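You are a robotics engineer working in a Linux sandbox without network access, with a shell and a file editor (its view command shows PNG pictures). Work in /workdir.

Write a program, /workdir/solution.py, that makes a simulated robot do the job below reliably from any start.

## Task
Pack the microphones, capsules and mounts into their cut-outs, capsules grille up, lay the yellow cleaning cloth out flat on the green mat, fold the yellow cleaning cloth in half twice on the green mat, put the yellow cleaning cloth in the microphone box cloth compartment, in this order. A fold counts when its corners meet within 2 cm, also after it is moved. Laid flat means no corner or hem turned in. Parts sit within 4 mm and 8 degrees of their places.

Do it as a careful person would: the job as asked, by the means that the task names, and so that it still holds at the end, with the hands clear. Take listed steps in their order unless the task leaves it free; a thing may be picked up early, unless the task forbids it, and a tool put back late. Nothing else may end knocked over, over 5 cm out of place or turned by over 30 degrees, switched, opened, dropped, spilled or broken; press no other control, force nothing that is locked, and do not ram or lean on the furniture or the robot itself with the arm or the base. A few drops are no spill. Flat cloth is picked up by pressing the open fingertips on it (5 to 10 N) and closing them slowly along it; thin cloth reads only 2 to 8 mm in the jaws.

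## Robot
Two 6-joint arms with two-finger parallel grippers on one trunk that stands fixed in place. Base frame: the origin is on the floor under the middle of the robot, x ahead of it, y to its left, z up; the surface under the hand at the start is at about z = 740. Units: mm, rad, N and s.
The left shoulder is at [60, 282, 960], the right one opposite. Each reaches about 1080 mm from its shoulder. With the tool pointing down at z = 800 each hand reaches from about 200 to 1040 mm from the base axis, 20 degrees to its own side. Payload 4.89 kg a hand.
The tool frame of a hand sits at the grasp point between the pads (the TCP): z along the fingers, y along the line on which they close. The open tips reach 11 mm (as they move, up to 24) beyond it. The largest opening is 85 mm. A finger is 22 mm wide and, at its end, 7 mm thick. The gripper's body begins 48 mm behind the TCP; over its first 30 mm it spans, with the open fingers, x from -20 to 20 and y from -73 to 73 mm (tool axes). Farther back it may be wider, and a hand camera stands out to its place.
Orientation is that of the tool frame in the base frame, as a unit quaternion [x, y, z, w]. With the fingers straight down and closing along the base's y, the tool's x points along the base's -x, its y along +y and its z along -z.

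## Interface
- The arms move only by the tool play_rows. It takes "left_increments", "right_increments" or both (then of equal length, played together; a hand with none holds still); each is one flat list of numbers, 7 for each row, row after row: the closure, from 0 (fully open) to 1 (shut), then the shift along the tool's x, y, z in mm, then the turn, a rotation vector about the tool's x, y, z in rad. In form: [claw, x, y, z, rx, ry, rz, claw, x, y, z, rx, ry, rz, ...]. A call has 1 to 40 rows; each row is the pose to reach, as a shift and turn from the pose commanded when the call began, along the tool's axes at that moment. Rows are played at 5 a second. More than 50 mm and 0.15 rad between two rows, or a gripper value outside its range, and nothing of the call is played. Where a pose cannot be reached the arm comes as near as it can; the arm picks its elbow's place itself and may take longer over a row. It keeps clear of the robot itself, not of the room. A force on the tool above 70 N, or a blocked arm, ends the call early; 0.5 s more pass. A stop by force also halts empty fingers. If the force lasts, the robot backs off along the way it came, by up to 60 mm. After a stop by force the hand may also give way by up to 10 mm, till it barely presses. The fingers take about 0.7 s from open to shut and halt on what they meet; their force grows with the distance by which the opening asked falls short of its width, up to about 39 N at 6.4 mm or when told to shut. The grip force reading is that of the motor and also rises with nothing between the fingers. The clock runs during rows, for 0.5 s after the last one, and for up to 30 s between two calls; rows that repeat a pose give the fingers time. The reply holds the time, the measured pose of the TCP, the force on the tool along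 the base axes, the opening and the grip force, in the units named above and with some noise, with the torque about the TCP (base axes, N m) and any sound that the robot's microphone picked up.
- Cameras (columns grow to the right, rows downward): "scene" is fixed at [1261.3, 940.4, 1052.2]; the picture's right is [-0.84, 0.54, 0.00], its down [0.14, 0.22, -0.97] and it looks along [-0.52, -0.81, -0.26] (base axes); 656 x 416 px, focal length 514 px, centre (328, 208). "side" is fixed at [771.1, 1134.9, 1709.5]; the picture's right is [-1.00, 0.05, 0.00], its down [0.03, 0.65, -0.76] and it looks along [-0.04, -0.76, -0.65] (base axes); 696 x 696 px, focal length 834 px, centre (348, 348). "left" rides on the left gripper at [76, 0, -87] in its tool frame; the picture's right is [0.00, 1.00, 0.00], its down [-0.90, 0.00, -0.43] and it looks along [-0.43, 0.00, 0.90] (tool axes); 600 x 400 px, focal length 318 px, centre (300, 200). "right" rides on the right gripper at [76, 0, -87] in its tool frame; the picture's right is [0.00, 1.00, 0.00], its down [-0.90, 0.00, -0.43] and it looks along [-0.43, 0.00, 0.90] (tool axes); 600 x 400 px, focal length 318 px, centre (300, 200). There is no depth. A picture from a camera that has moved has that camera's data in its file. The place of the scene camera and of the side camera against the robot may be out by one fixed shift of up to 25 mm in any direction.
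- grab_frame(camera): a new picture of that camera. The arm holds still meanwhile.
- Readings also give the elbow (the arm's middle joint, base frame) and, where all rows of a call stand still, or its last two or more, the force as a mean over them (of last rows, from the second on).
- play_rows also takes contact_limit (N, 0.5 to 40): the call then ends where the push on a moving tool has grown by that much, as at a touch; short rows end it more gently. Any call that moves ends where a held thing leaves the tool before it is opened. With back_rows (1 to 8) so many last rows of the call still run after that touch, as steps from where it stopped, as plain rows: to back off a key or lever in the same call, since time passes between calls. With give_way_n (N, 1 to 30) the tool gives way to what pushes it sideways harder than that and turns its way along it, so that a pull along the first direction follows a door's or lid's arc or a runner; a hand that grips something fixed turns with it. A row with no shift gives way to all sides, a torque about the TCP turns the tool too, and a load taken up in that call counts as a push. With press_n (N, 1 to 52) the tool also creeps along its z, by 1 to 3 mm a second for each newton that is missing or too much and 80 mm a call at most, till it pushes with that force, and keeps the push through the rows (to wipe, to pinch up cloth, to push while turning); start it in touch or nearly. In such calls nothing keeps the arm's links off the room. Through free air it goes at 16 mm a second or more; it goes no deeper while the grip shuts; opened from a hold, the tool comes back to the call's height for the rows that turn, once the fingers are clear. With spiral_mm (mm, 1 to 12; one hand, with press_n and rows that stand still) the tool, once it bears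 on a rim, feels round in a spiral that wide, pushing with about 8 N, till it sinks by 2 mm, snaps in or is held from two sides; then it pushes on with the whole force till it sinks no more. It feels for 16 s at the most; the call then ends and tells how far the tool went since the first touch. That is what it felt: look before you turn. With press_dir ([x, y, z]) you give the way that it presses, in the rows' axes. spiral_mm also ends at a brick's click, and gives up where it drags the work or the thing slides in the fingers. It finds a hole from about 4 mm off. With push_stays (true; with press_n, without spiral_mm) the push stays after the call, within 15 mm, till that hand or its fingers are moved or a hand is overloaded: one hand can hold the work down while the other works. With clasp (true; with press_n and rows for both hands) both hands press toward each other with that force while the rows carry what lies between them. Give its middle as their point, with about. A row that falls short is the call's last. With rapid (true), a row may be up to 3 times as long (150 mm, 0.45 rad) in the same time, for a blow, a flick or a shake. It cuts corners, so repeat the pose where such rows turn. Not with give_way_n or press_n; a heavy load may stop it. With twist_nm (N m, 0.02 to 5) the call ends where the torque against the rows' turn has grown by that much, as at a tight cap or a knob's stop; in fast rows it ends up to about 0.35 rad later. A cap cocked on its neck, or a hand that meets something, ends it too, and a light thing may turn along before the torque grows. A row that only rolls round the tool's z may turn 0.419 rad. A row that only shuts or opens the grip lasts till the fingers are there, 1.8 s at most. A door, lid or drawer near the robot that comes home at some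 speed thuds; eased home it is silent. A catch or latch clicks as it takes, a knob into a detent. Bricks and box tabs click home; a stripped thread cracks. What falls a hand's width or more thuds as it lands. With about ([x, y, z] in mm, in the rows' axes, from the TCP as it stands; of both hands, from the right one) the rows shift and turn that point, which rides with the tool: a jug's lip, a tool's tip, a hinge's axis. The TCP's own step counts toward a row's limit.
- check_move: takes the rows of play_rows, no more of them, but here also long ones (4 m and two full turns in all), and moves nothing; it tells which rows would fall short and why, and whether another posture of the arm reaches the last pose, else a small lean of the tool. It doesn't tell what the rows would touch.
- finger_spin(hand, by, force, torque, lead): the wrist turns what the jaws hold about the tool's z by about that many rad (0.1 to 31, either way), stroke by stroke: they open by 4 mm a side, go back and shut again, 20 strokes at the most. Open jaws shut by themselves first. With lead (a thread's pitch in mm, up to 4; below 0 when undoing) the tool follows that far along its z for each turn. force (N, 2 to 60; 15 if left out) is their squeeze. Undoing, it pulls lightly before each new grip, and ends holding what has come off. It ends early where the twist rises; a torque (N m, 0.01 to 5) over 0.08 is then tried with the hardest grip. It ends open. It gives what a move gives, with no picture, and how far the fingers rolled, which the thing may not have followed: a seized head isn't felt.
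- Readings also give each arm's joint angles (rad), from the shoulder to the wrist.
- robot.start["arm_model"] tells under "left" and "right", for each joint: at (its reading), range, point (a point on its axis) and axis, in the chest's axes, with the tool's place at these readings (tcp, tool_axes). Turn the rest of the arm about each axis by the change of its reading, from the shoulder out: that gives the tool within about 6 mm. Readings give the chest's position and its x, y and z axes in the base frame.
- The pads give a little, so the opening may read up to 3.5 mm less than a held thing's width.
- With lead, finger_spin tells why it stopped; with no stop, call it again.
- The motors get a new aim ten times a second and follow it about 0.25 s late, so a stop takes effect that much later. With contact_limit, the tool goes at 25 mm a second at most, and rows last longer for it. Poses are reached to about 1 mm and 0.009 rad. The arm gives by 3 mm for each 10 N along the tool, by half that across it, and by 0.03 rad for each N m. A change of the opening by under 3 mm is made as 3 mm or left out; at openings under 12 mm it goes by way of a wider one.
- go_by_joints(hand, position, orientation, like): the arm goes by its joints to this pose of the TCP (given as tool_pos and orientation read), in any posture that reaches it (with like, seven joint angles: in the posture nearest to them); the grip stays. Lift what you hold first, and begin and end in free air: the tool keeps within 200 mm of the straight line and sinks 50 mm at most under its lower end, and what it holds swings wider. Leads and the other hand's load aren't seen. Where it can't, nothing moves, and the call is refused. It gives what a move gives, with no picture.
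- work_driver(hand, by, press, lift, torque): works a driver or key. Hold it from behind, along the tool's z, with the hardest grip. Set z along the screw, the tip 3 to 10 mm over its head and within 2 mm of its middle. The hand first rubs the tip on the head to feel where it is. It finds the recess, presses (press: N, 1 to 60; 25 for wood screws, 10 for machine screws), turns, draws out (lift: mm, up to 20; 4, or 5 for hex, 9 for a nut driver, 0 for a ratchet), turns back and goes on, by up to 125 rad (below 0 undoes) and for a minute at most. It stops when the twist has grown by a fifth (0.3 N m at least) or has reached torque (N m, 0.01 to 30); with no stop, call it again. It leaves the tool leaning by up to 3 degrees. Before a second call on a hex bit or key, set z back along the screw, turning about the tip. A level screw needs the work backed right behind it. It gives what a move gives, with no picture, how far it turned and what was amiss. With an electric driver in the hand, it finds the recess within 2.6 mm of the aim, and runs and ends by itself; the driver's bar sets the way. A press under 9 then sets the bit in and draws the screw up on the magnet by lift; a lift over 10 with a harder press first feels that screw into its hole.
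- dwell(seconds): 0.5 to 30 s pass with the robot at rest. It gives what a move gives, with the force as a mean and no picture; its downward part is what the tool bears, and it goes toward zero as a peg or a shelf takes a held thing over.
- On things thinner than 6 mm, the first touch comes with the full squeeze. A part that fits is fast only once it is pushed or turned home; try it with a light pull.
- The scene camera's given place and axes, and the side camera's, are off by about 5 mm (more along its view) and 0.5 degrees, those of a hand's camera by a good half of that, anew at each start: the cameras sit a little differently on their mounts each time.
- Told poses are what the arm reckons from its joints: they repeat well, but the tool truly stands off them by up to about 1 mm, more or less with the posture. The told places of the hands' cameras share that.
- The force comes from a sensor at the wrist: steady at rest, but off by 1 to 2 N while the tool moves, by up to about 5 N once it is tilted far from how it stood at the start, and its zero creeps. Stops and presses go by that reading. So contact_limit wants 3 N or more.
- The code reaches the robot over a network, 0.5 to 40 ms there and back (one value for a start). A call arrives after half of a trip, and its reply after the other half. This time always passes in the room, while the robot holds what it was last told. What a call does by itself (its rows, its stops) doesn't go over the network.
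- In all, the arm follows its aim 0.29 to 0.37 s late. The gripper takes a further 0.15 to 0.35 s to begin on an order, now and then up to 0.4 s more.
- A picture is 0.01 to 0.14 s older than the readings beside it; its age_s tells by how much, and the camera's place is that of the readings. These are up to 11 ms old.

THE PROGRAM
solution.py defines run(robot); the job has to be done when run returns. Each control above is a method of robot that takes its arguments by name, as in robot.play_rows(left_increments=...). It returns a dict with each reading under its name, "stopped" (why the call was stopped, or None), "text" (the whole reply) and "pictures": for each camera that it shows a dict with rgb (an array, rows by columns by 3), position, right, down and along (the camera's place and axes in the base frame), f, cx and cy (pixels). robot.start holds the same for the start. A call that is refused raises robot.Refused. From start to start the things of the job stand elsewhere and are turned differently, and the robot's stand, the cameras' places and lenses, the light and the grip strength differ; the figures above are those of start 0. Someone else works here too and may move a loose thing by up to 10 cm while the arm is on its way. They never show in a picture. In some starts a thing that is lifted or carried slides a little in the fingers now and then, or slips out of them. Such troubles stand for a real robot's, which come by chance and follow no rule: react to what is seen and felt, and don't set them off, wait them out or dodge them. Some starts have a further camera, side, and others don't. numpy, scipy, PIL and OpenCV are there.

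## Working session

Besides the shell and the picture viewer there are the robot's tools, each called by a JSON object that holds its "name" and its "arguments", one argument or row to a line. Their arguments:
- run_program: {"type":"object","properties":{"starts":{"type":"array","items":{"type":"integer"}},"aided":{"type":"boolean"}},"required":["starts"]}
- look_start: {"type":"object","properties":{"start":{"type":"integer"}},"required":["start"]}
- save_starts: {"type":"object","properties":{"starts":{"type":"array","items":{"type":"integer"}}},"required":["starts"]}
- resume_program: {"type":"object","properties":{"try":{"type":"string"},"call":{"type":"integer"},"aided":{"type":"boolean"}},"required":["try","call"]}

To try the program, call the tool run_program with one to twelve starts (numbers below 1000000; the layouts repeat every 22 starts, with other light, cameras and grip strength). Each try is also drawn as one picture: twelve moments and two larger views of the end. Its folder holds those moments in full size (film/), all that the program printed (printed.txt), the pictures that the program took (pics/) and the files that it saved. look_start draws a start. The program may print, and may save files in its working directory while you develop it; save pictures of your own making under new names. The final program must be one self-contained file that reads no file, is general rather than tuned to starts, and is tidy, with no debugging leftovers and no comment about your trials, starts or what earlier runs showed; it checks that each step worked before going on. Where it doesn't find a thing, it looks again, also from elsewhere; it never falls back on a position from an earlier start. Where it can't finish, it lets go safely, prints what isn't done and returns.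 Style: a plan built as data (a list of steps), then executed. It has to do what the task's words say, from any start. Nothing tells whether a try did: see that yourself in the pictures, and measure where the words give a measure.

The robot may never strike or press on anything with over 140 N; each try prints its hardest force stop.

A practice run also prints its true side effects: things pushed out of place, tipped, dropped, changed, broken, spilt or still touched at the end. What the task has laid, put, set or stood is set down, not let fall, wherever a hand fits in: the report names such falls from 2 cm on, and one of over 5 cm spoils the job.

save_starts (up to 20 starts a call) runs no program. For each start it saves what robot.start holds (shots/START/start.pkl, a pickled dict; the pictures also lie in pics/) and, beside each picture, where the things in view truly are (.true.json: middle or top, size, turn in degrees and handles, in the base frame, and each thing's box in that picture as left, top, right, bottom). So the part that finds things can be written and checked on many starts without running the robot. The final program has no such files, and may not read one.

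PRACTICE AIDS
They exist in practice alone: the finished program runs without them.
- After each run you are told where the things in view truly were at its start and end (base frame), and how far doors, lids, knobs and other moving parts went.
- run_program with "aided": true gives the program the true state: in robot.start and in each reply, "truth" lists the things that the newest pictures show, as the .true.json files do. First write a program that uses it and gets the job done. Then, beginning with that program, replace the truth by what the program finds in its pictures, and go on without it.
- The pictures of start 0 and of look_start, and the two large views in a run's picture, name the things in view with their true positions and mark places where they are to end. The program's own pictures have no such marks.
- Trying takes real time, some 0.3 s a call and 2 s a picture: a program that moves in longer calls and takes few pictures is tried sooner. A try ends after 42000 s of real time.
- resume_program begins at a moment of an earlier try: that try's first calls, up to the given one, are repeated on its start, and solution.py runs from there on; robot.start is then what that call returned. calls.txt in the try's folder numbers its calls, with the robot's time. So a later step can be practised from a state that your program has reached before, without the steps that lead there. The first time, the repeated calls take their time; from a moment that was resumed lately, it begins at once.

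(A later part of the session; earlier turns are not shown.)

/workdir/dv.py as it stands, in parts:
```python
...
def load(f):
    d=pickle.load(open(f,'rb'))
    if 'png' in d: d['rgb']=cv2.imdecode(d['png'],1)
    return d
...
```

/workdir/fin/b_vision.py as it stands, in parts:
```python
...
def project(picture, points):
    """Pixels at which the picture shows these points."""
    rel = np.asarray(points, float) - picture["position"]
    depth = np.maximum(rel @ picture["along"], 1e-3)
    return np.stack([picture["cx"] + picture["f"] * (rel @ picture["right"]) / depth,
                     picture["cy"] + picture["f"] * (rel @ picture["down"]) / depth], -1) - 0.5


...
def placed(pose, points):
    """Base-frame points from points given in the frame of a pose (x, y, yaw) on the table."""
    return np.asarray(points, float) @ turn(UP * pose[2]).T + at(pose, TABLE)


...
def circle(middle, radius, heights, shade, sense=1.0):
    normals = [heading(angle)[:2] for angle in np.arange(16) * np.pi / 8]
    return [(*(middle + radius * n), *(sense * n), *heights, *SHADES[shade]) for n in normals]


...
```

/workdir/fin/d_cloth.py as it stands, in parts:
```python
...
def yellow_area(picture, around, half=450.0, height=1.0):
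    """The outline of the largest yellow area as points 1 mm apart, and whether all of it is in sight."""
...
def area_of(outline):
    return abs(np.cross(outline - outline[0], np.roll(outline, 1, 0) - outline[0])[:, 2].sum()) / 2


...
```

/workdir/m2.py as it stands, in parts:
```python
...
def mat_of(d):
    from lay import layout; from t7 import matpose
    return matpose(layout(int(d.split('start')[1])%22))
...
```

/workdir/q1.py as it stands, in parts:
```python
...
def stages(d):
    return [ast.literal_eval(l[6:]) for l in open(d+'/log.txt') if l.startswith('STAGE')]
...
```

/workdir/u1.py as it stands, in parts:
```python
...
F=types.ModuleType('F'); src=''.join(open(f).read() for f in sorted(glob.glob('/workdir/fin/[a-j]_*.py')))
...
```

```bash
cd /workdir; cat u1.py | head -30; sed -n 120,181p fin/e_scene.py; cat z3.py | head -80
```

```text
"""Loads the final-form code as a module F, with picture loader."""
import pickle,cv2,numpy as np,glob,types,sys
F=types.ModuleType('F'); src=''.join(open(f).read() for f in sorted(glob.glob('/workdir/fin/[a-j]_*.py')))
F.log=lambda *a: print(*a) if F.VERB else None; F.VERB=False
exec(compile(src,'fin','exec'),F.__dict__)
np.set_printoptions(precision=1,suppress=True,linewidth=200,legacy='1.25')
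def load(f):
    d=pickle.load(open(f,'rb')); d['rgb']=cv2.imdecode(d['png'],cv2.IMREAD_COLOR)
    for k in('position','right','down','along'): d[k]=np.array(d[k],float)
    h='left' if 'left' in f.split('/')[-1] else 'right'; d['hand']=h
    d['opening']=d['reading'].get(h+'_opening',85)
    return d
        self.box, self.errors[hand] = box, error

    def track_box(self, picture):
        """Updates the box's pose; False if the picture does not show it where it was."""
        box, share, _ = fit_outline([picture], box_outline(self.packed), self.box, (5, 3, 2))
        log("track", (box - self.box)[:2], np.degrees(box[2] - self.box[2]).round(2), round(share, 2))
        if share > 0.4:
            self.box = box
        return share > 0.4

    def inspect(self, attempt=0):
        """A picture of the whole box; each further attempt looks from elsewhere."""
        for _ in range(3):
            hand = min(self.errors, key=lambda name: np.linalg.norm(self.arms[name].base[:2] - self.box[:2]))
            bearing = self.arms[hand].bearing(at(self.box, 0))
            spot = placed(self.box, [0, (0, -70, 70)[attempt % 3], 0])
            picture = self.look(hand, spot, 375 + 40 * (attempt % 2), bearing + wrap(self.box[2] - bearing, np.pi))
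            if self.track_box(picture):
                return picture
            self.locate_box()
        raise Halt("the box is not where it seemed to be")

    def locate_mat(self):
        if "left" not in self.errors:
            self.inspect()
            self.calibrate("left")
        for picture in self.scan():
            chart = Chart(picture, np.array([650.0, 0, 0]), 700.0, 0.0, 5.0)
            for green in blobs(chart.shows("green"), 400)[:1]:
                around = chart.points[green].mean(0)
                mat, share = find_mat(self.look("left", around, 560), around)
                log("mat", mat, share)
                if share > 0.45:
                    self.mat = mat
                    return
        raise Halt("the mat is not to be seen")

    def locate_edge(self):
        for y, quarter in ((-50, 1), (60, 1), (-100, -1), (0, 2)):
            self.edge = find_front_edge(self.look("left", self.on_mat(-60, y), 360, self.mat[2] + quarter * np.pi / 2), self.mat)
            log("edge", self.edge)
            if self.edge is not None:
                return
        raise Halt("the table's edge is not to be seen")

    def see_cloth(self, height=540.0, level=1.0, swing=0.0):
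        """The outline of the whole cloth, whose edge lies at this level, seen from so high above."""
        around = self.on_mat(0, 100) if self.cloth is None else self.cloth
        elsewhere = itertools.cycle([self.on_mat(0, 300), self.on_mat(200, 0), self.on_mat(-100, -200), at(self.box, TABLE)])
        for attempt in range(9):
            yaw = self.mat[2] + swing + (0.0, 0.7, -0.5)[attempt % 3]
            picture = self.look("left", around - height / 22 * heading(yaw), min(height + 35 * attempt, 680), yaw)
            outline, whole = yellow_area(picture, around, height=level)
            if outline is None:
                around, height = next(elsewhere), max(height, 540.0)
                continue
            self.cloth = (outline.min(0) + outline.max(0)) / 2
            if whole and np.linalg.norm(self.cloth - around) < 120:
                self.last_picture, self.last_outline = picture, outline
                return outline
            around = self.cloth
        raise Halt("the cloth is not to be seen")
WALL[0]=520
Packer.pack=lambda *a:None; Packer.check=lambda *a:None; Packer.return_box=lambda *a:None
def flatten(self):
    while True:
        outline=self.scene.see_cloth()
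        if area_of(outline)>0.975*SIDE**2:
            for k in range(2):
                q=quadrangle(outline,self.scene.mat); log('TIPS',k,[round(tip_of(outline,c)[1]) for c in q],[round(c.gap) for c in q])
                ears=[e for e in self.ears(outline) if e.gap<24]
                if not [e for e in ears if self.brush(e)]: break
                outline=self.scene.see_cloth()
        sq=self.lies_square(outline); log('SQUARE',sq,len(self.ears(outline)) if sq else '')
        pts=within(self.scene.mat,[c.point for c in quadrangle(outline,self.scene.mat)])[:,:2]
        late=self.rig.robot.t>400 and area_of(outline)>0.99*SIDE**2 and (abs(pts)<np.add(MAT_HALF,8)).all() and pts[:2,1].mean()<RIGHT_HEM+25
        if self.accepted!=len(self.areas) and (sq and not self.ears(outline) or late):
            self.laid,self.trail,self.accepted=[],None,len(self.areas); return
        self.areas.append(area_of(outline)/SIDE**2)
        moves=self.finishing_moves(outline)+self.opening_moves(outline)
        self.laid,self.trail=[],None
        if not any(move() for _,move in sorted(moves,key=lambda e:-e[0])[:40]): self.fetch(outline)
Flattener.flatten=flatten
_pl=Rig.play
def pl(r,rows,**o):
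    if o.get('press_n')==5: r.picture('left')
    s=_pl(r,rows,**o)
    if o.get('press_n')==5: r.picture('left')
    return s
Rig.play=pl
_cf=Folder.check_fold
def cf(f,length):
    try: _cf(f,length)
    except Halt:
        log('BADFOLD')
        if f.rig.robot.t<WALL[0]-150: raise
Folder.check_fold=cf
def tq(f,poses):
    peek(f,'before','left')
    r=f.take(poses,['right'],FOUR_LAYERS); peek(f,'right','left')
    if not r:
        f.back_out(poses,['right']); return False
    for k in range(3):
        ok=f.take(poses,['left'],FOUR_LAYERS); peek(f,'left','left')
        h=ok and f.layer_hangs(poses); log('SCOOP',k,ok,h)
        if k>=1 and ok and not h: break
        if k<2: f.back_out(poses,['left']); peek(f,'out','left')
    f.bring({hand:own[4:6] for hand,own in poses.items()}); peek(f,'high','scene')
    raise KeyboardInterrupt
Folder.take_quartered=tq
```

```bash
cd /workdir; cat > q8.py <<'E'
from m2 import *
from q1 import stages
d,k='runs/050_start4401',24
mat=mat_of(d); print(mat); s=[s for s in stages(d) if s['pic']==k][0]
p=load(f"{d}/p{k:03d}_left.pkl"); o,w=F.yellow_area(p,F.placed(mat,np.r_[np.mean(s['quad'],0),0])); print(w,F.area_of(o)/292**2,s)
im=p['rgb'][...,::-1].copy()
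for q in F.project(p,o)[::5]: cv2.circle(im,tuple(map(int,q)),1,(0,0,255),-1)
cv2.imwrite('v/a.jpg',im)
E
python3 q8.py; grep -n "^mat" runs/050_start4401/log.txt; cat /tmp/fake6.out
```

```text
[845.  350.   -0.8]
False 0.9812735057794969 {'name': 'look', 'pic': 24, 't': 317.3, 'true': [[-171.0, 100.0, 1.0], [-157.0, -192.0, 5.0], [136.0, -175.0, 1.0], [117.0, 115.0, 1.0]], 'open': 0.98, 'top': 7.0, 'spread': 412.0, 'spread3': 412.0, 'area': 1.029, 'quad': [[-162.0, -196.0], [134.0, -182.0], [118.0, 117.0], [-173.0, 103.0]], 'gaps': [6.2, 4.7, 1.5, 4.1]}
30:mat [844.6 350.6   5.5] 0.7857142857142857
```

View /workdir/v/a.jpg

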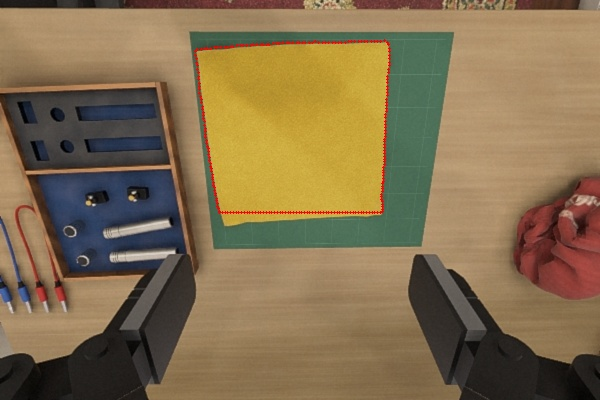

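```bash
cd /workdir; grep -n -A16 "def in_sight" fin/b_vision.py; grep -n -B1 -A14 "def picture" fin/a_motion.py fin/e_scene.py; cat /tmp/fake6.out
```

```text
37:def in_sight(picture, pixels, border=2.0):
38-    """Which of these pixels lie in the picture and are not hidden by the fingers."""
39-    height, width = picture["rgb"].shape[:2]
40-    column, row = pixels[..., 0], pixels[..., 1]
41-    inside = (column > border) & (column < width - 1 - border) & (row > border) & (row < height - 1 - border)
42-    side, down = (column - picture["cx"]) / picture["f"], (row - picture["cy"]) / picture["f"]
43-    if picture.get("opening", FULL_OPEN) < FULL_OPEN - 1:
44-        return inside & (down < 0.04)
45-    return inside & ((down < 0.125) | (abs(side) < 0.31))
46-
47-
48-def placed(pose, points):
49-    """Base-frame points from points given in the frame of a pose (x, y, yaw) on the table."""
50-    return np.asarray(points, float) @ turn(UP * pose[2]).T + at(pose, TABLE)
51-
52-
53-def within(pose, points):
fin/a_motion.py-236-
fin/a_motion.py:237:    def picture(self, camera):
fin/a_motion.py-238-        return self.robot.grab_frame(camera=camera)["pictures"][camera]
--
fin/e_scene.py-60-
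fin/e_scene.py:61:    def picture(self, hand):
fin/e_scene.py-62-        picture = dict(self.rig.picture(hand), opening=self.arms[hand].opening)
fin/e_scene.py-63-        return remounted(picture, self.errors.get(hand, np.zeros(6)))
fin/e_scene.py-64-
fin/e_scene.py-65-    def look(self, hand, target, height, yaw=None):
fin/e_scene.py-66-        """A picture from so high over the table, with the target in the middle of the free view."""
fin/e_scene.py-67-        arm = self.arms[hand]
fin/e_scene.py-68-        bearing = arm.bearing(at(target, 0))
fin/e_scene.py-69-        views = []
fin/e_scene.py-70-        for lean, lower in itertools.product(np.arange(-0.3, 0.61, 0.03), (0, 40, 80, 120, 200)):
fin/e_scene.py-71-            axes = turn(np.cross(heading(bearing), UP) * lean) @ tool_down(bearing if yaw is None else yaw, -0.1)
fin/e_scene.py-72-            ray = axes @ unit([-0.215, 0.0, 1.0])
fin/e_scene.py-73-            tip = at(target, TABLE) + ray * max(height - lower, 200) / ray[2] - axes @ CAMERA
fin/e_scene.py-74-            views.append((abs(lean) + lower / 250 + 9 * (not arm.reaches(tip, axes, 8.0)), tip, axes))
fin/e_scene.py-75-        _, tip, axes = min(views, key=lambda view: view[0])
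```

```bash
cd /workdir; sed -i "s/d\['opening'\]=d\['reading'\].get(h+'_opening',85)/d['opening']=d['reading'].get(h+'_opening',85); d['opening']=85 if d['opening']>76 else d['opening']/" u1.py; cat fin/h_flatten.py; sleep 100; cat /tmp/fake6.out
```

```text
# ---------------------------------------------------------------- laying the cloth flat

PINCH_WIDTH = 32.0
MOST_SPREADS = 45                 # over the whole job
BLUNT = 29.0                      # the tip of a corner that is turned in is wider than this


def holds_at(corner, wish):
    """Pinches with both fingertips on this tip of the outline; best is a closing line turned by `wish` from its middle."""
    half, holds = np.clip(corner.angle / 2, 0.55, 0.95), []
    normals = np.array([heading(angle_of(corner.out) + sign * (np.pi / 2 - half)) for sign in (1, -1)])
    for swing in np.radians([-45, -22, 0, 22, 45]):
        line = angle_of(corner.out) + swing
        insets = (PINCH_WIDTH / 2 + 7) * abs(normals @ heading(line)) + 11 * abs(normals @ heading(line + np.pi / 2)) + 3
        spot = corner.point[:2] - np.linalg.solve(normals[:, :2], insets)
        holds.append(Hold(at(spot, TABLE), line, PINCH_WIDTH, 0.6 * abs(swing - wish)))
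    return sorted(holds, key=lambda hold: hold.cost)


def inset(corner, hold, twist):
    """From the tip to the finger that stays, when both are turned so far."""
    return turn(UP * twist) @ at(hold.spot - hold.width / 2 * heading(hold.line) - corner.point, 0)


class Flattener(ClothHands):
    """Hangs the cloth from two corners and draws it down on the mat, again and again till it lies flat."""

    def __init__(self, scene):
        super().__init__(scene)
        self.random = np.random.default_rng(0)
        self.areas = []           # the share of the cloth that lay open, before each move
        self.laid = []            # where the held tips were let go, and how sure it was that they are corners
        self.trail = None         # the way in which the cloth trailed behind the hands
        self.turned = True        # whether the last move turned the cloth
        self.combed = False       # whether it drew the cloth over the table's edge
        self.accepted = None      # the number of moves after which it last lay flat

    def flatten(self):
        while len(self.areas) < MOST_SPREADS:
            outline = self.scene.see_cloth()
            if self.lies_square(outline) and self.accepted != len(self.areas):
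                if [ear for ear in self.ears(outline) if self.brush(ear)]:
                    outline = self.scene.see_cloth()
                if self.lies_square(outline) and not self.ears(outline):
                    self.laid, self.trail, self.accepted = [], None, len(self.areas)
                    return
            self.areas.append(area_of(outline) / SIDE ** 2)
            moves = self.finishing_moves(outline) + self.opening_moves(outline)
            self.laid, self.trail = [], None
            if not any(move() for _, move in sorted(moves, key=lambda entry: -entry[0])[:40]):
                self.fetch(outline)
        raise Hopeless("the cloth does not come to lie flat")

    def lies_square(self, outline):
        """Whether the outline is the full square but for small ears, on the mat and placed for folding."""
        area, shortest, slackest = (np.interp(len(self.areas), (10, 28), limits) for limits in ((1.008, 0.995), (283, 278), (10, 12)))
        if area_of(outline) < area * SIDE ** 2:
            return False
        square, tips = quadrangle(outline, self.scene.mat), []
        for corner in square:
            tip, width = tip_of(outline, corner)
            hidden = min(corner.gap, 11) * (width > BLUNT)
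            tips.append(tip + hidden * corner.out)
            if corner.lengths[0] > SIDE + 20 or abs(corner.angle - np.pi / 2) > 0.09 or corner.gap - hidden > slackest:
                return False
        points = within(self.scene.mat, [corner.point for corner in square])[:, :2]
        return (np.linalg.norm(tips - np.roll(tips, 1, 0), axis=1).min() > shortest
                and (abs(points) < np.add(MAT_HALF, 8)).all() and points[:2, 1].mean() < RIGHT_HEM + 25)

    def ears(self, outline):
        """The corners that are turned in, each with the middle of its crease as its point."""
        tips = [(corner, *tip_of(outline, corner)) for corner in quadrangle(outline, self.scene.mat)]
        return [corner._replace(point=tip) for corner, tip, width in tips if width > BLUNT]

    def brush(self, ear):
        """Sets the fingers down behind an ear and wipes it outward; False if the hand can't get at it."""
        lines = angle_of(ear.out) + np.array([0.0, 0.3, -0.3, 0.6, -0.6])
        holds = [Hold(at(ear.point - 42 * heading(line), TABLE), line, 30.0, abs(line - lines[0])) for line in lines
                 if clearance(ear.point + 28 * heading(line), self.scene.box, BOX_HALF) > 16]
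        grips = holds and self.plan({"left": holds}, 0.0, {"left": [holds[0].spot + UP * 70]})
        log("BRUSH", within(self.scene.mat, ear.point)[:2].round().tolist(), grips and (round(grips["left"].hold.cost, 1), round(57 * np.hypot(*grips["left"].axes[2, :2]))))
        if grips and not self.rig.move(**self.approach(grips, 1)):
            self.smooth(grips, [30] * 6 + list(range(36, 79, 6)) + [78] * 2, 5, 2)
        return bool(grips)

    def finishing_moves(self, outline):
        """For a cloth that is nearly open: spreads by one of its sides that comb out the worse corners, as (worth, move)."""
        if self.areas[-1] < 0.75:
            return []
        square = quadrangle(outline, self.scene.mat)
        flaws = [max(corner.gap - 8, 0) for corner in square]
        if self.areas[-1] < 0.85 and max(flaws) > 20:
            return []
        near_right, far_right, far_left, near_left = (
            corner._replace(point=corner.point - max(corner.gap - 5, 0) * corner.out) for corner in square)
        again = self.turned and flaws[0] > flaws[2] + 0.3 * flaws[1]
        back = self.combed and flaws[1] > 10 and flaws[0] + flaws[3] < 3
        stale = self.combed and not self.turned and self.areas[-1] < self.areas[-2] + 0.04
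        sides = [(7 + 4 * again - 5.5 * stale, far_left, far_right, 1), (9, far_right, near_right, 1),
                 (6 + 6 * back, near_left, near_right, -1), (5, near_right, far_right, -1)]
        return [(worth, partial(self.spread, left, right, sense)) for worth, left, right, sense in sides
                if abs(np.linalg.norm(left.point - right.point) - SIDE) < 70]

    def sureness(self, corner, outline):
        """From 0 to 1: how sure it is that this tip is a corner: by its looks, now or when it was taken, or as it hung lowest."""
        signs = [trueness(corner)] + [0.7 * was for point, was in self.laid if np.linalg.norm((point - corner.point)[:2]) < 30]
        if self.trail is not None and corner.angle < 2.6:
            signs.append(0.45 * np.exp(-(((outline - corner.point) @ self.trail).max() / 50) ** 2))
        return max(signs)

    def opening_moves(self, outline):
        """Draws by one tip and spreads by two, as (worth, move); worth most are sure corners with a straight hem between them."""
        corners, moves = corners_of(outline), []
        stuck = len(self.areas) % 4 == 0 and max(self.areas[-4:]) < 0.6
        for corner in corners:
            sure = self.sureness(corner, outline)
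            moves.append((sure - 0.3 + 2 * stuck + 0.2 * self.random.random(), partial(self.draw, corner)))
            ahead = np.roll(outline, -np.linalg.norm(outline - corner.point, axis=1).argmin(), 0)
            for sense, path in ((-1, ahead[::-1]), (1, ahead)):
                for other in corners * (sense < 0) + [edge_point(path, 200.0, sense)]:
                    chord = other.point - corner.point
                    edge = path[:np.linalg.norm(path - other.point, axis=1).argmin() + 1]
                    length, inward = np.linalg.norm(chord), sense * np.cross(UP, unit(chord))
                    if not 130 < length < SIDE + 20 or np.mean((outline - corner.point) @ inward > 0) < 0.6:
                        continue
                    straight = np.exp(-(abs((edge - corner.point) @ inward).max() / 14) ** 2)
                    again = sum(np.linalg.norm((point - tip.point)[:2]) < 50 for point, _ in self.laid for tip in (corner, other)) > 1
                    worth = (sure + self.sureness(other, outline) + 0.3 * length / SIDE - 1.5 * again + 0.2 * self.random.random()
                             + 0.4 * straight * (length / SIDE + (length > SIDE - 30)))
                    first, second = (corner, other)[::sense]
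                    moves += [(worth, partial(self.spread, first, second, -1)), (worth + 0.05, partial(self.spread, second, first, 1))]
        return moves

    def fetch(self, outline):
        """Takes the cloth wherever a hand can, and draws it down on the mat."""
        inner = np.float32(outline[::4, :2])
        spots = [at(spot, TABLE) for spot in itertools.product(*map(np.arange, inner.min(0), inner.max(0), (12, 12)))
                 if cv2.pointPolygonTest(inner, tuple(map(float, spot)), True) > 16]
        for hand, arm in self.arms.items():
            for spot in sorted(spots, key=lambda spot: np.linalg.norm(spot - arm.base) + 40 * self.random.random()):
                over = {hand: [spot + UP * 120]}
                grips = self.plan({hand: [Hold(spot, arm.bearing(spot) + np.pi / 2, 44.0)]}, 0.0, over)
                if grips:
                    log("FETCH", hand, within(self.scene.mat, spot)[:2])
                    if self.pinch(grips, 2, 0.0) and self.carry(grips, over, 25.0):
                        self.set_down()
                    return
        raise Halt("the cloth is out of reach")

    def draw(self, corner):
        """Draws the cloth out by this tip to the mat's right side, where both hands reach it; False if it can't be taken."""
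        scene = self.scene
        goal, way = scene.on_mat(self.front() + 230, RIGHT_HEM - 12, LAYER + 1), heading(scene.mat[2] - 1.25)
        along = at(goal - corner.point, 0)
        dragged = np.linalg.norm(along) > 80 and unit(along) @ corner.out > 0.2 and unit(along) @ way > 0.4
        holds, twist = holds_at(corner, 0.0), wrap(angle_of(way) - angle_of(corner.out))

        def courses(hold):
            end = goal + inset(corner, hold, twist)
            if dragged:
                return {"left": [hold.spot + 0.25 * (end - hold.spot) + UP * 45, end - way * 30 + UP * 24, end]}
            return {"left": [at((hold.spot + scene.on_mat(-60, 0)) / 2, TABLE + 390)] + descent(end, way, 340, 25)}

        grips = self.plan({"left": holds}, twist, courses(holds[0]))
        if grips is None:
            return False
        log("DRAW", within(scene.mat, corner.point)[:2].round().tolist(), round(trueness(corner), 2), dragged)
        if self.pinch(grips) and self.carry(grips, courses(grips["left"].hold), 35.0):
            self.unpinch(grips)
            scene.cloth, self.laid, self.trail = (goal + scene.on_mat(-60, 150)) / 2, [(goal, trueness(corner))], -way
        self.turned, self.combed = True, False
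        return True

    def spread(self, left, right, sense):
        """Hangs the cloth from these two tips, stretches it and draws it down flat; False if the hands can't take them.

        With sense -1 it is drawn toward the robot, with +1 away from it, over the table's edge, which combs it out.
        """
        scene, corners = self.scene, {"left": left, "right": right}
        way, aside, front = sense * self.mat_axis(), self.mat_axis(1), self.front()
        twist = wrap(angle_of(aside) - angle_of(left.point - right.point))

        def courses(holds, span):
            insets = {hand: inset(corners[hand], holds[hand], twist) for hand in HANDS}
            back = {hand: np.clip(-way @ insets[hand], 10, 45) for hand in HANDS}
            y = RIGHT_HEM + np.clip(aside @ insets["right"], 25, 45)
            ends = {hand: scene.on_mat(front + SIDE / 2 + sense * (SIDE / 2 - back[hand]), y + span * (hand == "left"), LAYER + 1)
                    for hand in HANDS}
            length = SIDE - np.mean(list(back.values()))
            if sense > 0 and front < scene.edge + 64:
                edge = front + length - scene.edge + 6
                combing = [(edge - 120, length + 65), (edge + 40, length + 45), (edge + 40, 150), (edge - 25, 40), (30, 24), (0, 0)]
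                return {hand: [end - way * short + UP * up for short, up in combing] for hand, end in ends.items()}
            run_up = self.run_up(ends, way, length)
            return {hand: [end - way * 200 + UP * (length + 65)] + descent(end, way, length, run_up) for hand, end in ends.items()}

        holds = {"left": holds_at(left, sense * np.pi / 4), "right": holds_at(right, -sense * np.pi / 4)}
        span = np.clip(np.linalg.norm(left.point - right.point) - 90, 120, SIDE - 105)
        slack, taut = (courses({hand: own[0] for hand, own in holds.items()}, width) for width in (span, span + 55))
        grips = self.plan(holds, twist, {hand: slack[hand][:1] + taut[hand][1:3] + slack[hand][1:] for hand in HANDS})
        if grips is None:
            return False
        log("SPREAD", sense, round(np.degrees(twist)), [(within(scene.mat, c.point)[:2].round().tolist(), round(trueness(c), 2), round(np.degrees(wrap(grips[h].hold.line - angle_of(c.out))))) for h, c in corners.items()])
        holds = {hand: grip.hold for hand, grip in grips.items()}
        self.turned, self.combed = abs(twist) > 0.6, sense > 0
        if not (self.pinch(grips) and self.hoist(grips, {hand: own[0] for hand, own in courses(holds, span).items()}, 100.0, 35.0)):
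            return True
        self.rig.move(step=4, options={"contact_limit": 3}, left=[(courses(holds, SIDE - 45)["left"][0],)])
        for arm in self.arms.values():
            arm.sync(self.rig.reply)
        taut = courses(holds, aside @ (self.arms["left"].tip - self.arms["right"].tip) - 4)
        log("WIDTH", round(aside @ (self.arms["left"].tip - self.arms["right"].tip)), [self.rig.read(hand, "opening") for hand in HANDS])
        if not all(map(self.holds, HANDS)):
            self.set_down()
        elif self.carry(grips, {hand: own[1:-1] for hand, own in taut.items()}, 30.0) and self.touch_down(grips, taut, way):
            self.unpinch(grips)
            self.laid = [(taut[hand][-1] - inset(corners[hand], holds[hand], twist), trueness(corners[hand])) for hand in HANDS]
            scene.cloth, self.trail = scene.on_mat(front + SIDE / 2, RIGHT_HEM + SIDE / 2), -way
        return True

    def touch_down(self, grips, courses, way):
        """Lowers the hands inward, if they have the room, and slides them out again, so that the hanging tips are not laid under."""
        outs = {hand: heading(grip.hold.line + grip.twist) for hand, grip in grips.items()}
        self.rig.move(step=30, hold=1, **{hand: [self.low(hand, courses[hand][-1] - out * (20 + 12 * max(way @ out, 0)), grips[hand].last_axes)]
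                                          for hand, out in outs.items()})
        return self.carry(grips, {hand: course[-1:] for hand, course in courses.items()}, 10.0)
0 t=305 cpu=42 parking [ -55.  -421.1] [ 75.5 -41.7 -62.9   0. ]; edge -213.0; DRAW; S-1 -36; S1 0; POSES [0.22, 0.15]; POSES [0.3, 0.5]; POSES [0.12]; POSES [0.22, 0.15]; POSES [0.22, 0.15]; POSES [0.18, 0.31]; STOW -4 180 0.5
1 t=316 cpu=30 parking [  61.5 -365.4] [143.4 -94.7 -10.  -10. ]; edge -213.0; DRAW; S-1 -36; S1 0; POSES [0.22, 0.15]; POSES [0.14, 0.5]; POSES [0.13]; POSES [0.19, 0.2]; POSES [0.19, 0.2]; POSES [0.2, 0.52]; STOW 91 0 0.5
2 t=342 cpu=42 parking [  -3.7 -373.7] [ 257.6 -166.9  -39.6  -20. ]; edge -213.0; DRAW; S-1 -36; S1 90; S-1 0; POSES [0.22, 0.15]; POSES [0.14, 0.5]; POSES [0.13]; POSES [0.19, 0.2]; POSES [0.19, 0.2]; POSES [0.2, 0.52]; STOW 93 0 0.5
3 t=317 cpu=40 parking [  60.5 -368. ] [ 186.4 -127.3   -0.1   -5. ]; edge -213.0; DRAW; S-1 -36; S1 0; POSES [0.22, 0.15]; POSES [0.14, 0.5]; POSES [0.13]; POSES [0.19, 0.2]; POSES [0.19, 0.2]; POSES [0.2, 0.52]; STOW 93 0 0.5
4 t=311 cpu=36 parking [   9.1 -367.7] [153.7 -85.6 -64.3  10. ]; edge -213.0; DRAW; S-1 -36; S1 0; POSES [0.22, 0.15]; POSES [0.3, 0.5]; POSES [0.12]; POSES [0.22, 0.15]; POSES [0.22, 0.15]; POSES [0.18, 0.34]; STOW 92 0 0.5
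5 t=313 cpu=32 parking [  12.5 -371.8] [ 403.8 -149.2   -0.7   70. ]; edge -213.0; DRAW; S-1 -36; S1 0; POSES [0.22, 0.15]; POSES [0.3, 0.5]; POSES [0.12]; POSES [0.22, 0.15]; POSES [0.22, 0.15]; POSES [0.18, 0.34]; STOW 93 0 0.5
```

```bash
cd /workdir; cat fin/g_hands.py; cat y1.py y2.py | head -70
```

```text
# ---------------------------------------------------------------- pinching and carrying the cloth

LAYER = 2.0                       # the cloth's thickness
RIGHT_HEM = -180.0                # the mat's y at which the cloth's right side is to lie
GATHERED = 8.0                    # the opening down to which the fingers close under a press
FIRM = 12.0                       # the least grip force of fingers that are truly shut

Hold = namedtuple("Hold", "spot line width cost", defaults=[0.0])       # a pinch; its closing line points to the outer finger
Grip = namedtuple("Grip", "hold tip axes twist last_axes")


def shortening(opening):
    """By how much the open fingers are shorter than the shut ones."""
    return 56.7 - np.sqrt(57.0 ** 2 - (opening / 2 - 6.0) ** 2)


def edge_drop(axes, opening=0.0):
    """How far the lowest edge of the fingers lies under the point between their tips."""
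    return 11 * abs(axes[2, 0]) + (7 + opening / 2) * abs(axes[2, 1]) - shortening(opening)


def tilted(axes, toward, angle):
    """The axes with the hand's body tipped toward this direction."""
    return turn(np.cross(UP, toward) * angle) @ axes


def descent(end, way, length, run_up):
    """Points along which a hanging cloth is drawn down, so that its lower edge is swept back and it lies without slack."""
    return [end - way * back + UP * up for back, up in ((length + run_up, length + 12), (length - 25, length - 38), (30, 24), (0, 0))]


def arcs(starts, goals, twist):
    """For each hand (point, turn made) on the way to its goal, while the pair turns about its middle."""
    first, last = (np.mean(list(points.values()), 0) for points in (starts, goals))
    shares = np.linspace(0.0, 1.0, 2 + int(abs(twist) / 0.3) * (len(starts) - 1))[:-1]
    return {hand: [((1 - share) * (first + turn(UP * share * twist) @ (starts[hand] - first))
                    + share * (last + turn(UP * (share - 1) * twist) @ (goals[hand] - last)), turn(UP * share * twist))
                   for share in shares] for hand in starts}


class ClothHands:
    """Pinches the cloth, carries it and lets it go, with one hand or both."""

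    def __init__(self, scene):
        self.scene, self.rig, self.arms = scene, scene.rig, scene.arms

    def mat_axis(self, quarters=0):
        return heading(self.scene.mat[2] + quarters * np.pi / 2)

    def front(self):
        """The mat's x at which the cloth's near side is to lie."""
        return next((x for x in np.arange(-166, -110, 8.0)
                     if self.arms["left"].reaches(self.scene.on_mat(x + 38, 60), tool_down(0), 40)), -110.0)

    def depth(self, point):
        """How far behind the table's front edge the point lies."""
        return within(self.scene.mat, point)[0] - self.scene.edge

    def may_pinch(self, spot):
        box = self.scene.box
        return clearance(spot, box, BOX_HALF) > 30 and self.depth(spot) > 24 or clearance(spot, compartment_of(box), COMPARTMENT_HALF) < -40

    def run_up(self, ends, way, length):
        """The longest run-up for a descent that the hands can reach."""
        for run_up in (75, 60, 45, 35, 25):
            starts = {hand: descent(end, way, length, run_up)[0] + 15 * heading(self.arms[hand].bearing(end)) for hand, end in ends.items()}
            if all(self.arms[hand].reaches(start, self.arms[hand].stretched(start, tool_down(0.0))) for hand, start in starts.items()):
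                return run_up
        return 15

    def options(self, hand, holds, twist, swing, course, dodges):
        """The ways in which this hand can take the cloth and bring it along, as (cost, grip, poses)."""
        arm = self.arms[hand]
        for hold, side, dodge in itertools.product(holds, (np.pi / 2, -np.pi / 2), dodges):
            yaw, spot = hold.line + side, at(hold.spot, TABLE + level_at(self.scene.box, hold.spot))
            lean = arm.upright(spot, yaw, dodge)
            if lean is None or not self.may_pinch(spot):
                continue
            axes = tool_down(yaw, lean)
            last_axes = tool_down(yaw + twist, arm.upright(course[-1], yaw + twist, dodge, 0.36) or dodge)
            tip = spot + heading(yaw) * np.clip(60 * lean, -8, 8) + UP * edge_drop(axes, hold.width)
            carried = [(point, made @ axes) for point, made in swing] + [(point, last_axes) for point in course]
            poses = [(tip, axes, hold.width), (tip - heading(hold.line) * hold.width / 2, axes, 0.0)]
            poses += [(point, arm.stretched(point, attitude), 0.0) for point, attitude in carried]
            rolls = np.array([arm.posture(*pose[:2])[1] for pose in poses])
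            if all(arm.reaches(*pose[:2]) for pose in poses[:1] + poses[2:]) and (len(dodges) == 1 or abs(np.diff(rolls)).max() < 2.0):
                cost = hold.cost + 1.5 * abs(lean) + np.hypot(*poses[-1][1][2, :2]) + 0.05 * abs(rolls).max() + 0.2 * np.ptp(rolls)
                yield cost, Grip(hold, tip, axes, twist, last_axes), poses

    def plan(self, holds, twist, courses):
        """The best grips out of each hand's holds with which the cloth can be turned so far and follow the courses; or None."""
        swings = arcs({hand: own[0].spot + UP * 90 for hand, own in holds.items()}, {hand: own[0] for hand, own in courses.items()}, twist)
        dodges = (0.0,) if len(holds) == 1 else (0.0, 0.15, -0.15, 0.3, -0.3, 0.45, -0.45)
        options = [list(self.options(hand, own, twist, swings[hand], courses[hand], dodges)) for hand, own in holds.items()]
        for choice in sorted(itertools.product(*options), key=lambda choice: sum(option[0] for option in choice)):
            grips, poses = ({hand: option[index] for hand, option in zip(holds, choice)} for index in (1, 2))
            if len(holds) == 1 or (self.rig.gap({hand: own[:2] for hand, own in poses.items()}) > 4 and self.rig.gap(poses) > 4
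                                   and self.rig.gap(self.rig.rows(self.approach(grips, 1), 45.0)) > 4):
                return grips
        return None

    def approach(self, grips, layers):
        """The ways of the open fingertips to just over the cloth."""
        ways = {}
        for hand, grip in grips.items():
            now, tip = self.arms[hand].tip, grip.tip + UP * (LAYER * layers + 1)
            ways[hand] = [(tip + UP * rise, grip.axes, grip.hold.width) for rise in (70, 28, 9, 0)]
            ways[hand] = ways[hand][2:] if np.linalg.norm(now - tip) < 25 else [(at(now, max(now[2], TABLE + 60)),)] + ways[hand]
        return ways

    def holds(self, hand, least=0.25):
        return self.arms[hand].opening == 0 and self.rig.read(hand, "opening") > least and self.rig.read(hand, "grip_force") > 1.5

    def shut(self, hands):
        """Shuts the fingers in a move of its own; those that halt without force are eased and shut again."""
        for attempt in range(3):
            if attempt:
                self.rig.move(**{hand: [(None, None, max(GATHERED, self.rig.read(hand, "opening") + 4))] for hand in hands})
            self.rig.move(**{hand: [(None, None, 0.0)] for hand in hands})
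            hands = [hand for hand in hands if self.rig.read(hand, "grip_force") < FIRM]
            if not hands:
                return

    def pinch(self, grips, layers=1, slide=1.0, least=0.25):
        """Presses the open fingertips on the cloth and shuts them; with `slide` the inner finger keeps its place."""
        rig, missing = self.rig, grips
        for attempt in range(3):
            if rig.move(**self.approach(missing, layers)):
                break
            rows = {}
            for hand, (hold, _, axes, *_) in missing.items():
                out = axes[:, 1] * np.sign(axes[:, 1] @ heading(hold.line))
                closing = list(np.linspace(hold.width, GATHERED, 6)) + [GATHERED]
                rows[hand] = [(self.arms[hand].tip - slide * out * (hold.width - opening) / 2, axes, opening)
                              for opening in [hold.width] * 4 + closing]
            rig.play(rows, press_n=8 + attempt)
            self.shut(missing)
            rig.move(step=8, hold=1, **{hand: [(self.arms[hand].tip + UP * 14,)] for hand in missing})
            log("PINCH", attempt, layers, {hand: (rig.read(hand, "opening"), rig.read(hand, "grip_force"), round(57 * np.hypot(*grips[hand].axes[2, :2]))) for hand in missing})
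            for hand in missing:
                self.arms[hand].sync(rig.reply)
            missing = {hand: grip._replace(hold=grip.hold._replace(width=grip.hold.width + 4),
                                           tip=grip.tip - 4 * slide * heading(grip.hold.line))
                       for hand, grip in missing.items() if not self.holds(hand, least)}
            if not missing:
                return True
            rig.move(**{hand: [(None, None, 36.0)] for hand in missing})
        self.set_down()
        return False

    def low(self, hand, point, axes, opening=0.0):
        """The pose in which the lowest edge of the fingers is as high as this point."""
        axes = self.arms[hand].stretched(point, axes)
        return point + UP * edge_drop(axes, opening), axes, opening

    def raised(self, hand):
        tip = self.arms[hand].tip
        return (at(tip, max(tip[2], TABLE + 100)),)

    def follow(self, ways, step):
        """Moves the pinched cloth along the ways; if it is lost, sets down what is left."""
        stopped = self.rig.move(step=step, hold=1, **ways)
        if stopped or not all(map(self.holds, ways)):
            log("LOST", stopped, [self.rig.read(hand, "opening") for hand in ways])
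            self.set_down(any(self.depth(pose[0]) < 0 for way in ways.values() for pose in way))
            return False
        return True

    def hoist(self, grips, goals, height, step):
        """Lifts the cloth straight up to this height and swings it to the goals."""
        twist = next(iter(grips.values())).twist
        swings = arcs({hand: at(self.arms[hand].tip, TABLE + height) for hand in grips}, goals, twist)
        return self.follow({hand: [(point, made @ grip.axes) for point, made in swings[hand]] + [(goals[hand], grip.last_axes)]
                            for hand, grip in grips.items()}, step)

    def carry(self, grips, courses, step):
        return self.follow({hand: [self.low(hand, point, grips[hand].last_axes) for point in course]
                            for hand, course in courses.items()}, step)

    def sweep(self, grips, ends, length):
        """Lets go, and brushes the pinched ridge down and outward with the inner finger."""
        ways = {}
        for hand, grip in grips.items():
            out = heading(grip.hold.line + grip.twist)
            ways[hand] = [self.low(hand, ends[hand] + out * share * length, grip.last_axes, 16.0)
                          for share in (0, 0, 0, 0, 0.15, 0.3, 0.5, 0.75, 1)]
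            ways[hand] += [(ways[hand][-1][0] + UP * rise,) for rise in (10, 35, 75)]
        if self.rig.move(**ways):
            self.set_down()

    def smooth(self, grips, openings, press, lead=0):
        """Opens under a press, the inner finger at rest, so that the outer one wipes outward; the fingers lead by so many rows."""
        rows = {}
        for hand, grip in grips.items():
            arm, out = self.arms[hand], heading(grip.hold.line + grip.twist)
            rows[hand] = [(arm.tip + out * (made - openings[0]) / 2 + UP * (edge_drop(arm.axes, made) - edge_drop(arm.axes, openings[0])),
                           arm.axes, asked) for made, asked in zip(openings, openings[lead:] + openings[-1:] * lead)]
        self.rig.play(rows, press_n=press)
        self.rig.move(step=20, **{hand: [(self.arms[hand].tip + UP * 10,), (self.arms[hand].tip + UP * 70,)] for hand in grips})

    def unpinch(self, grips):
        """Lets go so that the pinched ridge is drawn flat."""
        self.smooth(grips, [0, 0, 0, 6, 12, 12, *range(18, 56, 6), 56, 56], 4)

    def set_down(self, draped=False):
        """Lets go and lifts the hands clear; a cloth that hangs from them, or over the table's edge, is first drawn down on the mat."""
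        scene, rig = self.scene, self.rig
        depths = {hand: self.depth(arm.tip) for hand, arm in self.arms.items() if self.holds(hand)}
        holder = next((hand for hand, depth in depths.items() if depth < (240 if draped else 44) or self.arms[hand].tip[2] > TABLE + 60), None)
        if holder and min(depths.values()) < 150:
            inward = (150 - min(depths.values())) * self.mat_axis()
            rig.move(step=25, **{hand: [self.raised(hand), (self.raised(hand)[0] + inward,)] for hand in HANDS})
        free = [hand for hand in HANDS if hand != holder]
        rig.move(**{hand: [(None, None, max(self.arms[hand].opening, 30.0))] for hand in free})
        rig.move(**{hand: [self.raised(hand)] for hand in free})
        if holder:
            arm, end = self.arms[holder], scene.on_mat(self.front() + 60, RIGHT_HEM + 45, LAYER + 4)
            scene.travel(holder, at(arm.tip, TABLE + 380), arm.axes, 0.0)
            if rig.move(step=35, **{holder: [self.low(holder, point, arm.axes) for point in descent(end, -self.mat_axis(), 280, 20)]}):
                rig.move(step=5, options={"contact_limit": 5}, **{holder: [(at(arm.tip, TABLE + 30),)]})
            rig.move(**{holder: [(None, None, 30.0)]})
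            rig.move(**{holder: [self.raised(holder)]})
            scene.cloth = scene.on_mat(0, -120)
"""Re-derives calibration, mat and outlines from a final run's pictures -> /tmp/y_<start>.pkl"""
from u1 import *
import json,os
from multiprocessing import Pool
BOX={3302:(745,128,-112),3303:(755,47,-127),3305:(740,8,158),3306:(678,146,35),3308:(722,-9,-123),3309:(711,95,-84),3311:(742,89,92),3313:(672,49,48),3316:(693,41,42),3318:(706,7,-137),3320:(693,-89,36),3321:(704,50,-168)}
MAT={3302:350,3303:350,3305:279,3306:279,3308:279,3309:350,3311:350,3313:350,3316:279,3318:350,3320:209,3321:279}
def pic(f):
    d=json.load(open(f[:-4]+'.json'))
    for k in('position','right','down','along'): d[k]=np.array(d[k],float)
    d['rgb']=cv2.imread(f)[...,::-1].copy(); d['k']=int(os.path.basename(f).split('_')[0]); return d
def one(s):
    ps=[pic(f) for f in sorted(glob.glob(f'runs/049_start{s}/pics/*_left.png'))]
    low=[p['position'][2]<1010 for p in ps]
    i=next(i for i in range(len(ps)) if all(low[i:i+5]) and abs(ps[i]['right']@ps[i+2]['right'])<.3 and abs(ps[i+4]['right']@ps[i+2]['right'])<.3)
    rough=F.find_box(ps[i-1],np.array(BOX[s][:2]),150)
    box,share,_=F.fit_outline([ps[i-1]],F.box_outline(set()),rough,(8,4,2))
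    box,share,err=F.fit_outline(ps[i:i+5],F.box_outline(set()),box,(14,7,3,2),True)
    mat=np.array([845.,MAT[s],-np.pi/4]); out=[]
    for p in ps[i+5:]:
        h=p['position'][2]-740
        if h>480 and p['k']>140:
            p=F.remounted(p,err); o,whole=F.yellow_area(p,F.placed(mat,[0,0,0]))
            if o is not None and whole: out.append((p['k'],o,{k:v for k,v in p.items() if k!='rgb'}))
    pickle.dump(dict(err=err,mat=mat,out=out,share=share),open(f'/tmp/y_{s}.pkl','wb')); return s,round(share,2),err[:3],len(out)
if __name__=='__main__':
    with Pool(2) as P:
        for r in P.imap(one,BOX): print(r)
from u1 import *
for s in sys.argv[1:]:
    d=pickle.load(open(f'/tmp/y_{s}.pkl','rb')); print(s); L=[]
    for k,o,p in d['out']:
        a=F.area_of(o)/292**2
        if a<.9: L.append(f'{k}:{a:.2f}'); continue
        q=F.quadrangle(o,d['mat']); tips=np.array([o[(o@c.out).argmax()] for c in q]); pts=F.within(d['mat'],[c.point for c in q])[:,:2]
        if L: print('  ',*L); L=[]
        print(f'   {k} a{a:.3f} s{np.linalg.norm(tips-np.roll(tips,1,0),axis=1).min():.0f} g',*[f'{c.gap:.0f}' for c in q],'ang %.2f'%max(abs(c.angle-np.pi/2) for c in q),'' if (abs(pts)<np.add(F.MAT_HALF,8)).all() and pts[:2,1].mean()<-155 else 'OFF')
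```

```bash
cd /workdir; cat /tmp/fake6.out | cut -c1-260; ls shots/15 shots/15/pics; ls runs | grep -E "start(15|37|2017|2215|2237)$"
```

```text
0 t=305 cpu=42 parking [ -55.  -421.1] [ 75.5 -41.7 -62.9   0. ]; edge -213.0; DRAW; S-1 -36; S1 0; POSES [0.22, 0.15]; POSES [0.3, 0.5]; POSES [0.12]; POSES [0.22, 0.15]; POSES [0.22, 0.15]; POSES [0.18, 0.31]; STOW -4 180 0.5
1 t=316 cpu=30 parking [  61.5 -365.4] [143.4 -94.7 -10.  -10. ]; edge -213.0; DRAW; S-1 -36; S1 0; POSES [0.22, 0.15]; POSES [0.14, 0.5]; POSES [0.13]; POSES [0.19, 0.2]; POSES [0.19, 0.2]; POSES [0.2, 0.52]; STOW 91 0 0.5
2 t=342 cpu=42 parking [  -3.7 -373.7] [ 257.6 -166.9  -39.6  -20. ]; edge -213.0; DRAW; S-1 -36; S1 90; S-1 0; POSES [0.22, 0.15]; POSES [0.14, 0.5]; POSES [0.13]; POSES [0.19, 0.2]; POSES [0.19, 0.2]; POSES [0.2, 0.52]; STOW 93 0 0.5
3 t=317 cpu=40 parking [  60.5 -368. ] [ 186.4 -127.3   -0.1   -5. ]; edge -213.0; DRAW; S-1 -36; S1 0; POSES [0.22, 0.15]; POSES [0.14, 0.5]; POSES [0.13]; POSES [0.19, 0.2]; POSES [0.19, 0.2]; POSES [0.2, 0.52]; STOW 93 0 0.5
4 t=311 cpu=36 parking [   9.1 -367.7] [153.7 -85.6 -64.3  10. ]; edge -213.0; DRAW; S-1 -36; S1 0; POSES [0.22, 0.15]; POSES [0.3, 0.5]; POSES [0.12]; POSES [0.22, 0.15]; POSES [0.22, 0.15]; POSES [0.18, 0.34]; STOW 92 0 0.5
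5 t=313 cpu=32 parking [  12.5 -371.8] [ 403.8 -149.2   -0.7   70. ]; edge -213.0; DRAW; S-1 -36; S1 0; POSES [0.22, 0.15]; POSES [0.3, 0.5]; POSES [0.12]; POSES [0.22, 0.15]; POSES [0.22, 0.15]; POSES [0.18, 0.34]; STOW 93 0 0.5
6 t=312 cpu=34 parking [ -24.1 -366. ] [ 188.9 -108.9 -108.9   10. ]; edge -213.0; DRAW; S-1 -36; S1 0; POSES [0.22, 0.15]; POSES [0.3, 0.5]; POSES [0.12]; POSES [0.22, 0.15]; POSES [0.22, 0.15]; POSES [0.18, 0.33]; STOW 90 180 0.5
7 t=310 cpu=36 parking [ -35.8 -426.6] [ 343.8 -163.9 -121.8  -40. ]; edge -213.0; DRAW; S-1 -36; S1 0; POSES [0.22, 0.15]; POSES [0.3, 0.5]; POSES [0.12]; POSES [0.22, 0.15]; POSES [0.22, 0.15]; POSES [0.18, 0.31]; STOW -9 0 0.5
shots/15:
pics
start.pkl

shots/15/pics:
000_left.json
000_left.png
000_left.true.json
000_right.json
000_right.png
000_right.true.json
000_scene.json
000_scene.png
000_scene.true.json
000_side.json
000_side.png
000_side.true.json
010_start15
012_start15
013_start15
018_start15
034_start2017
```

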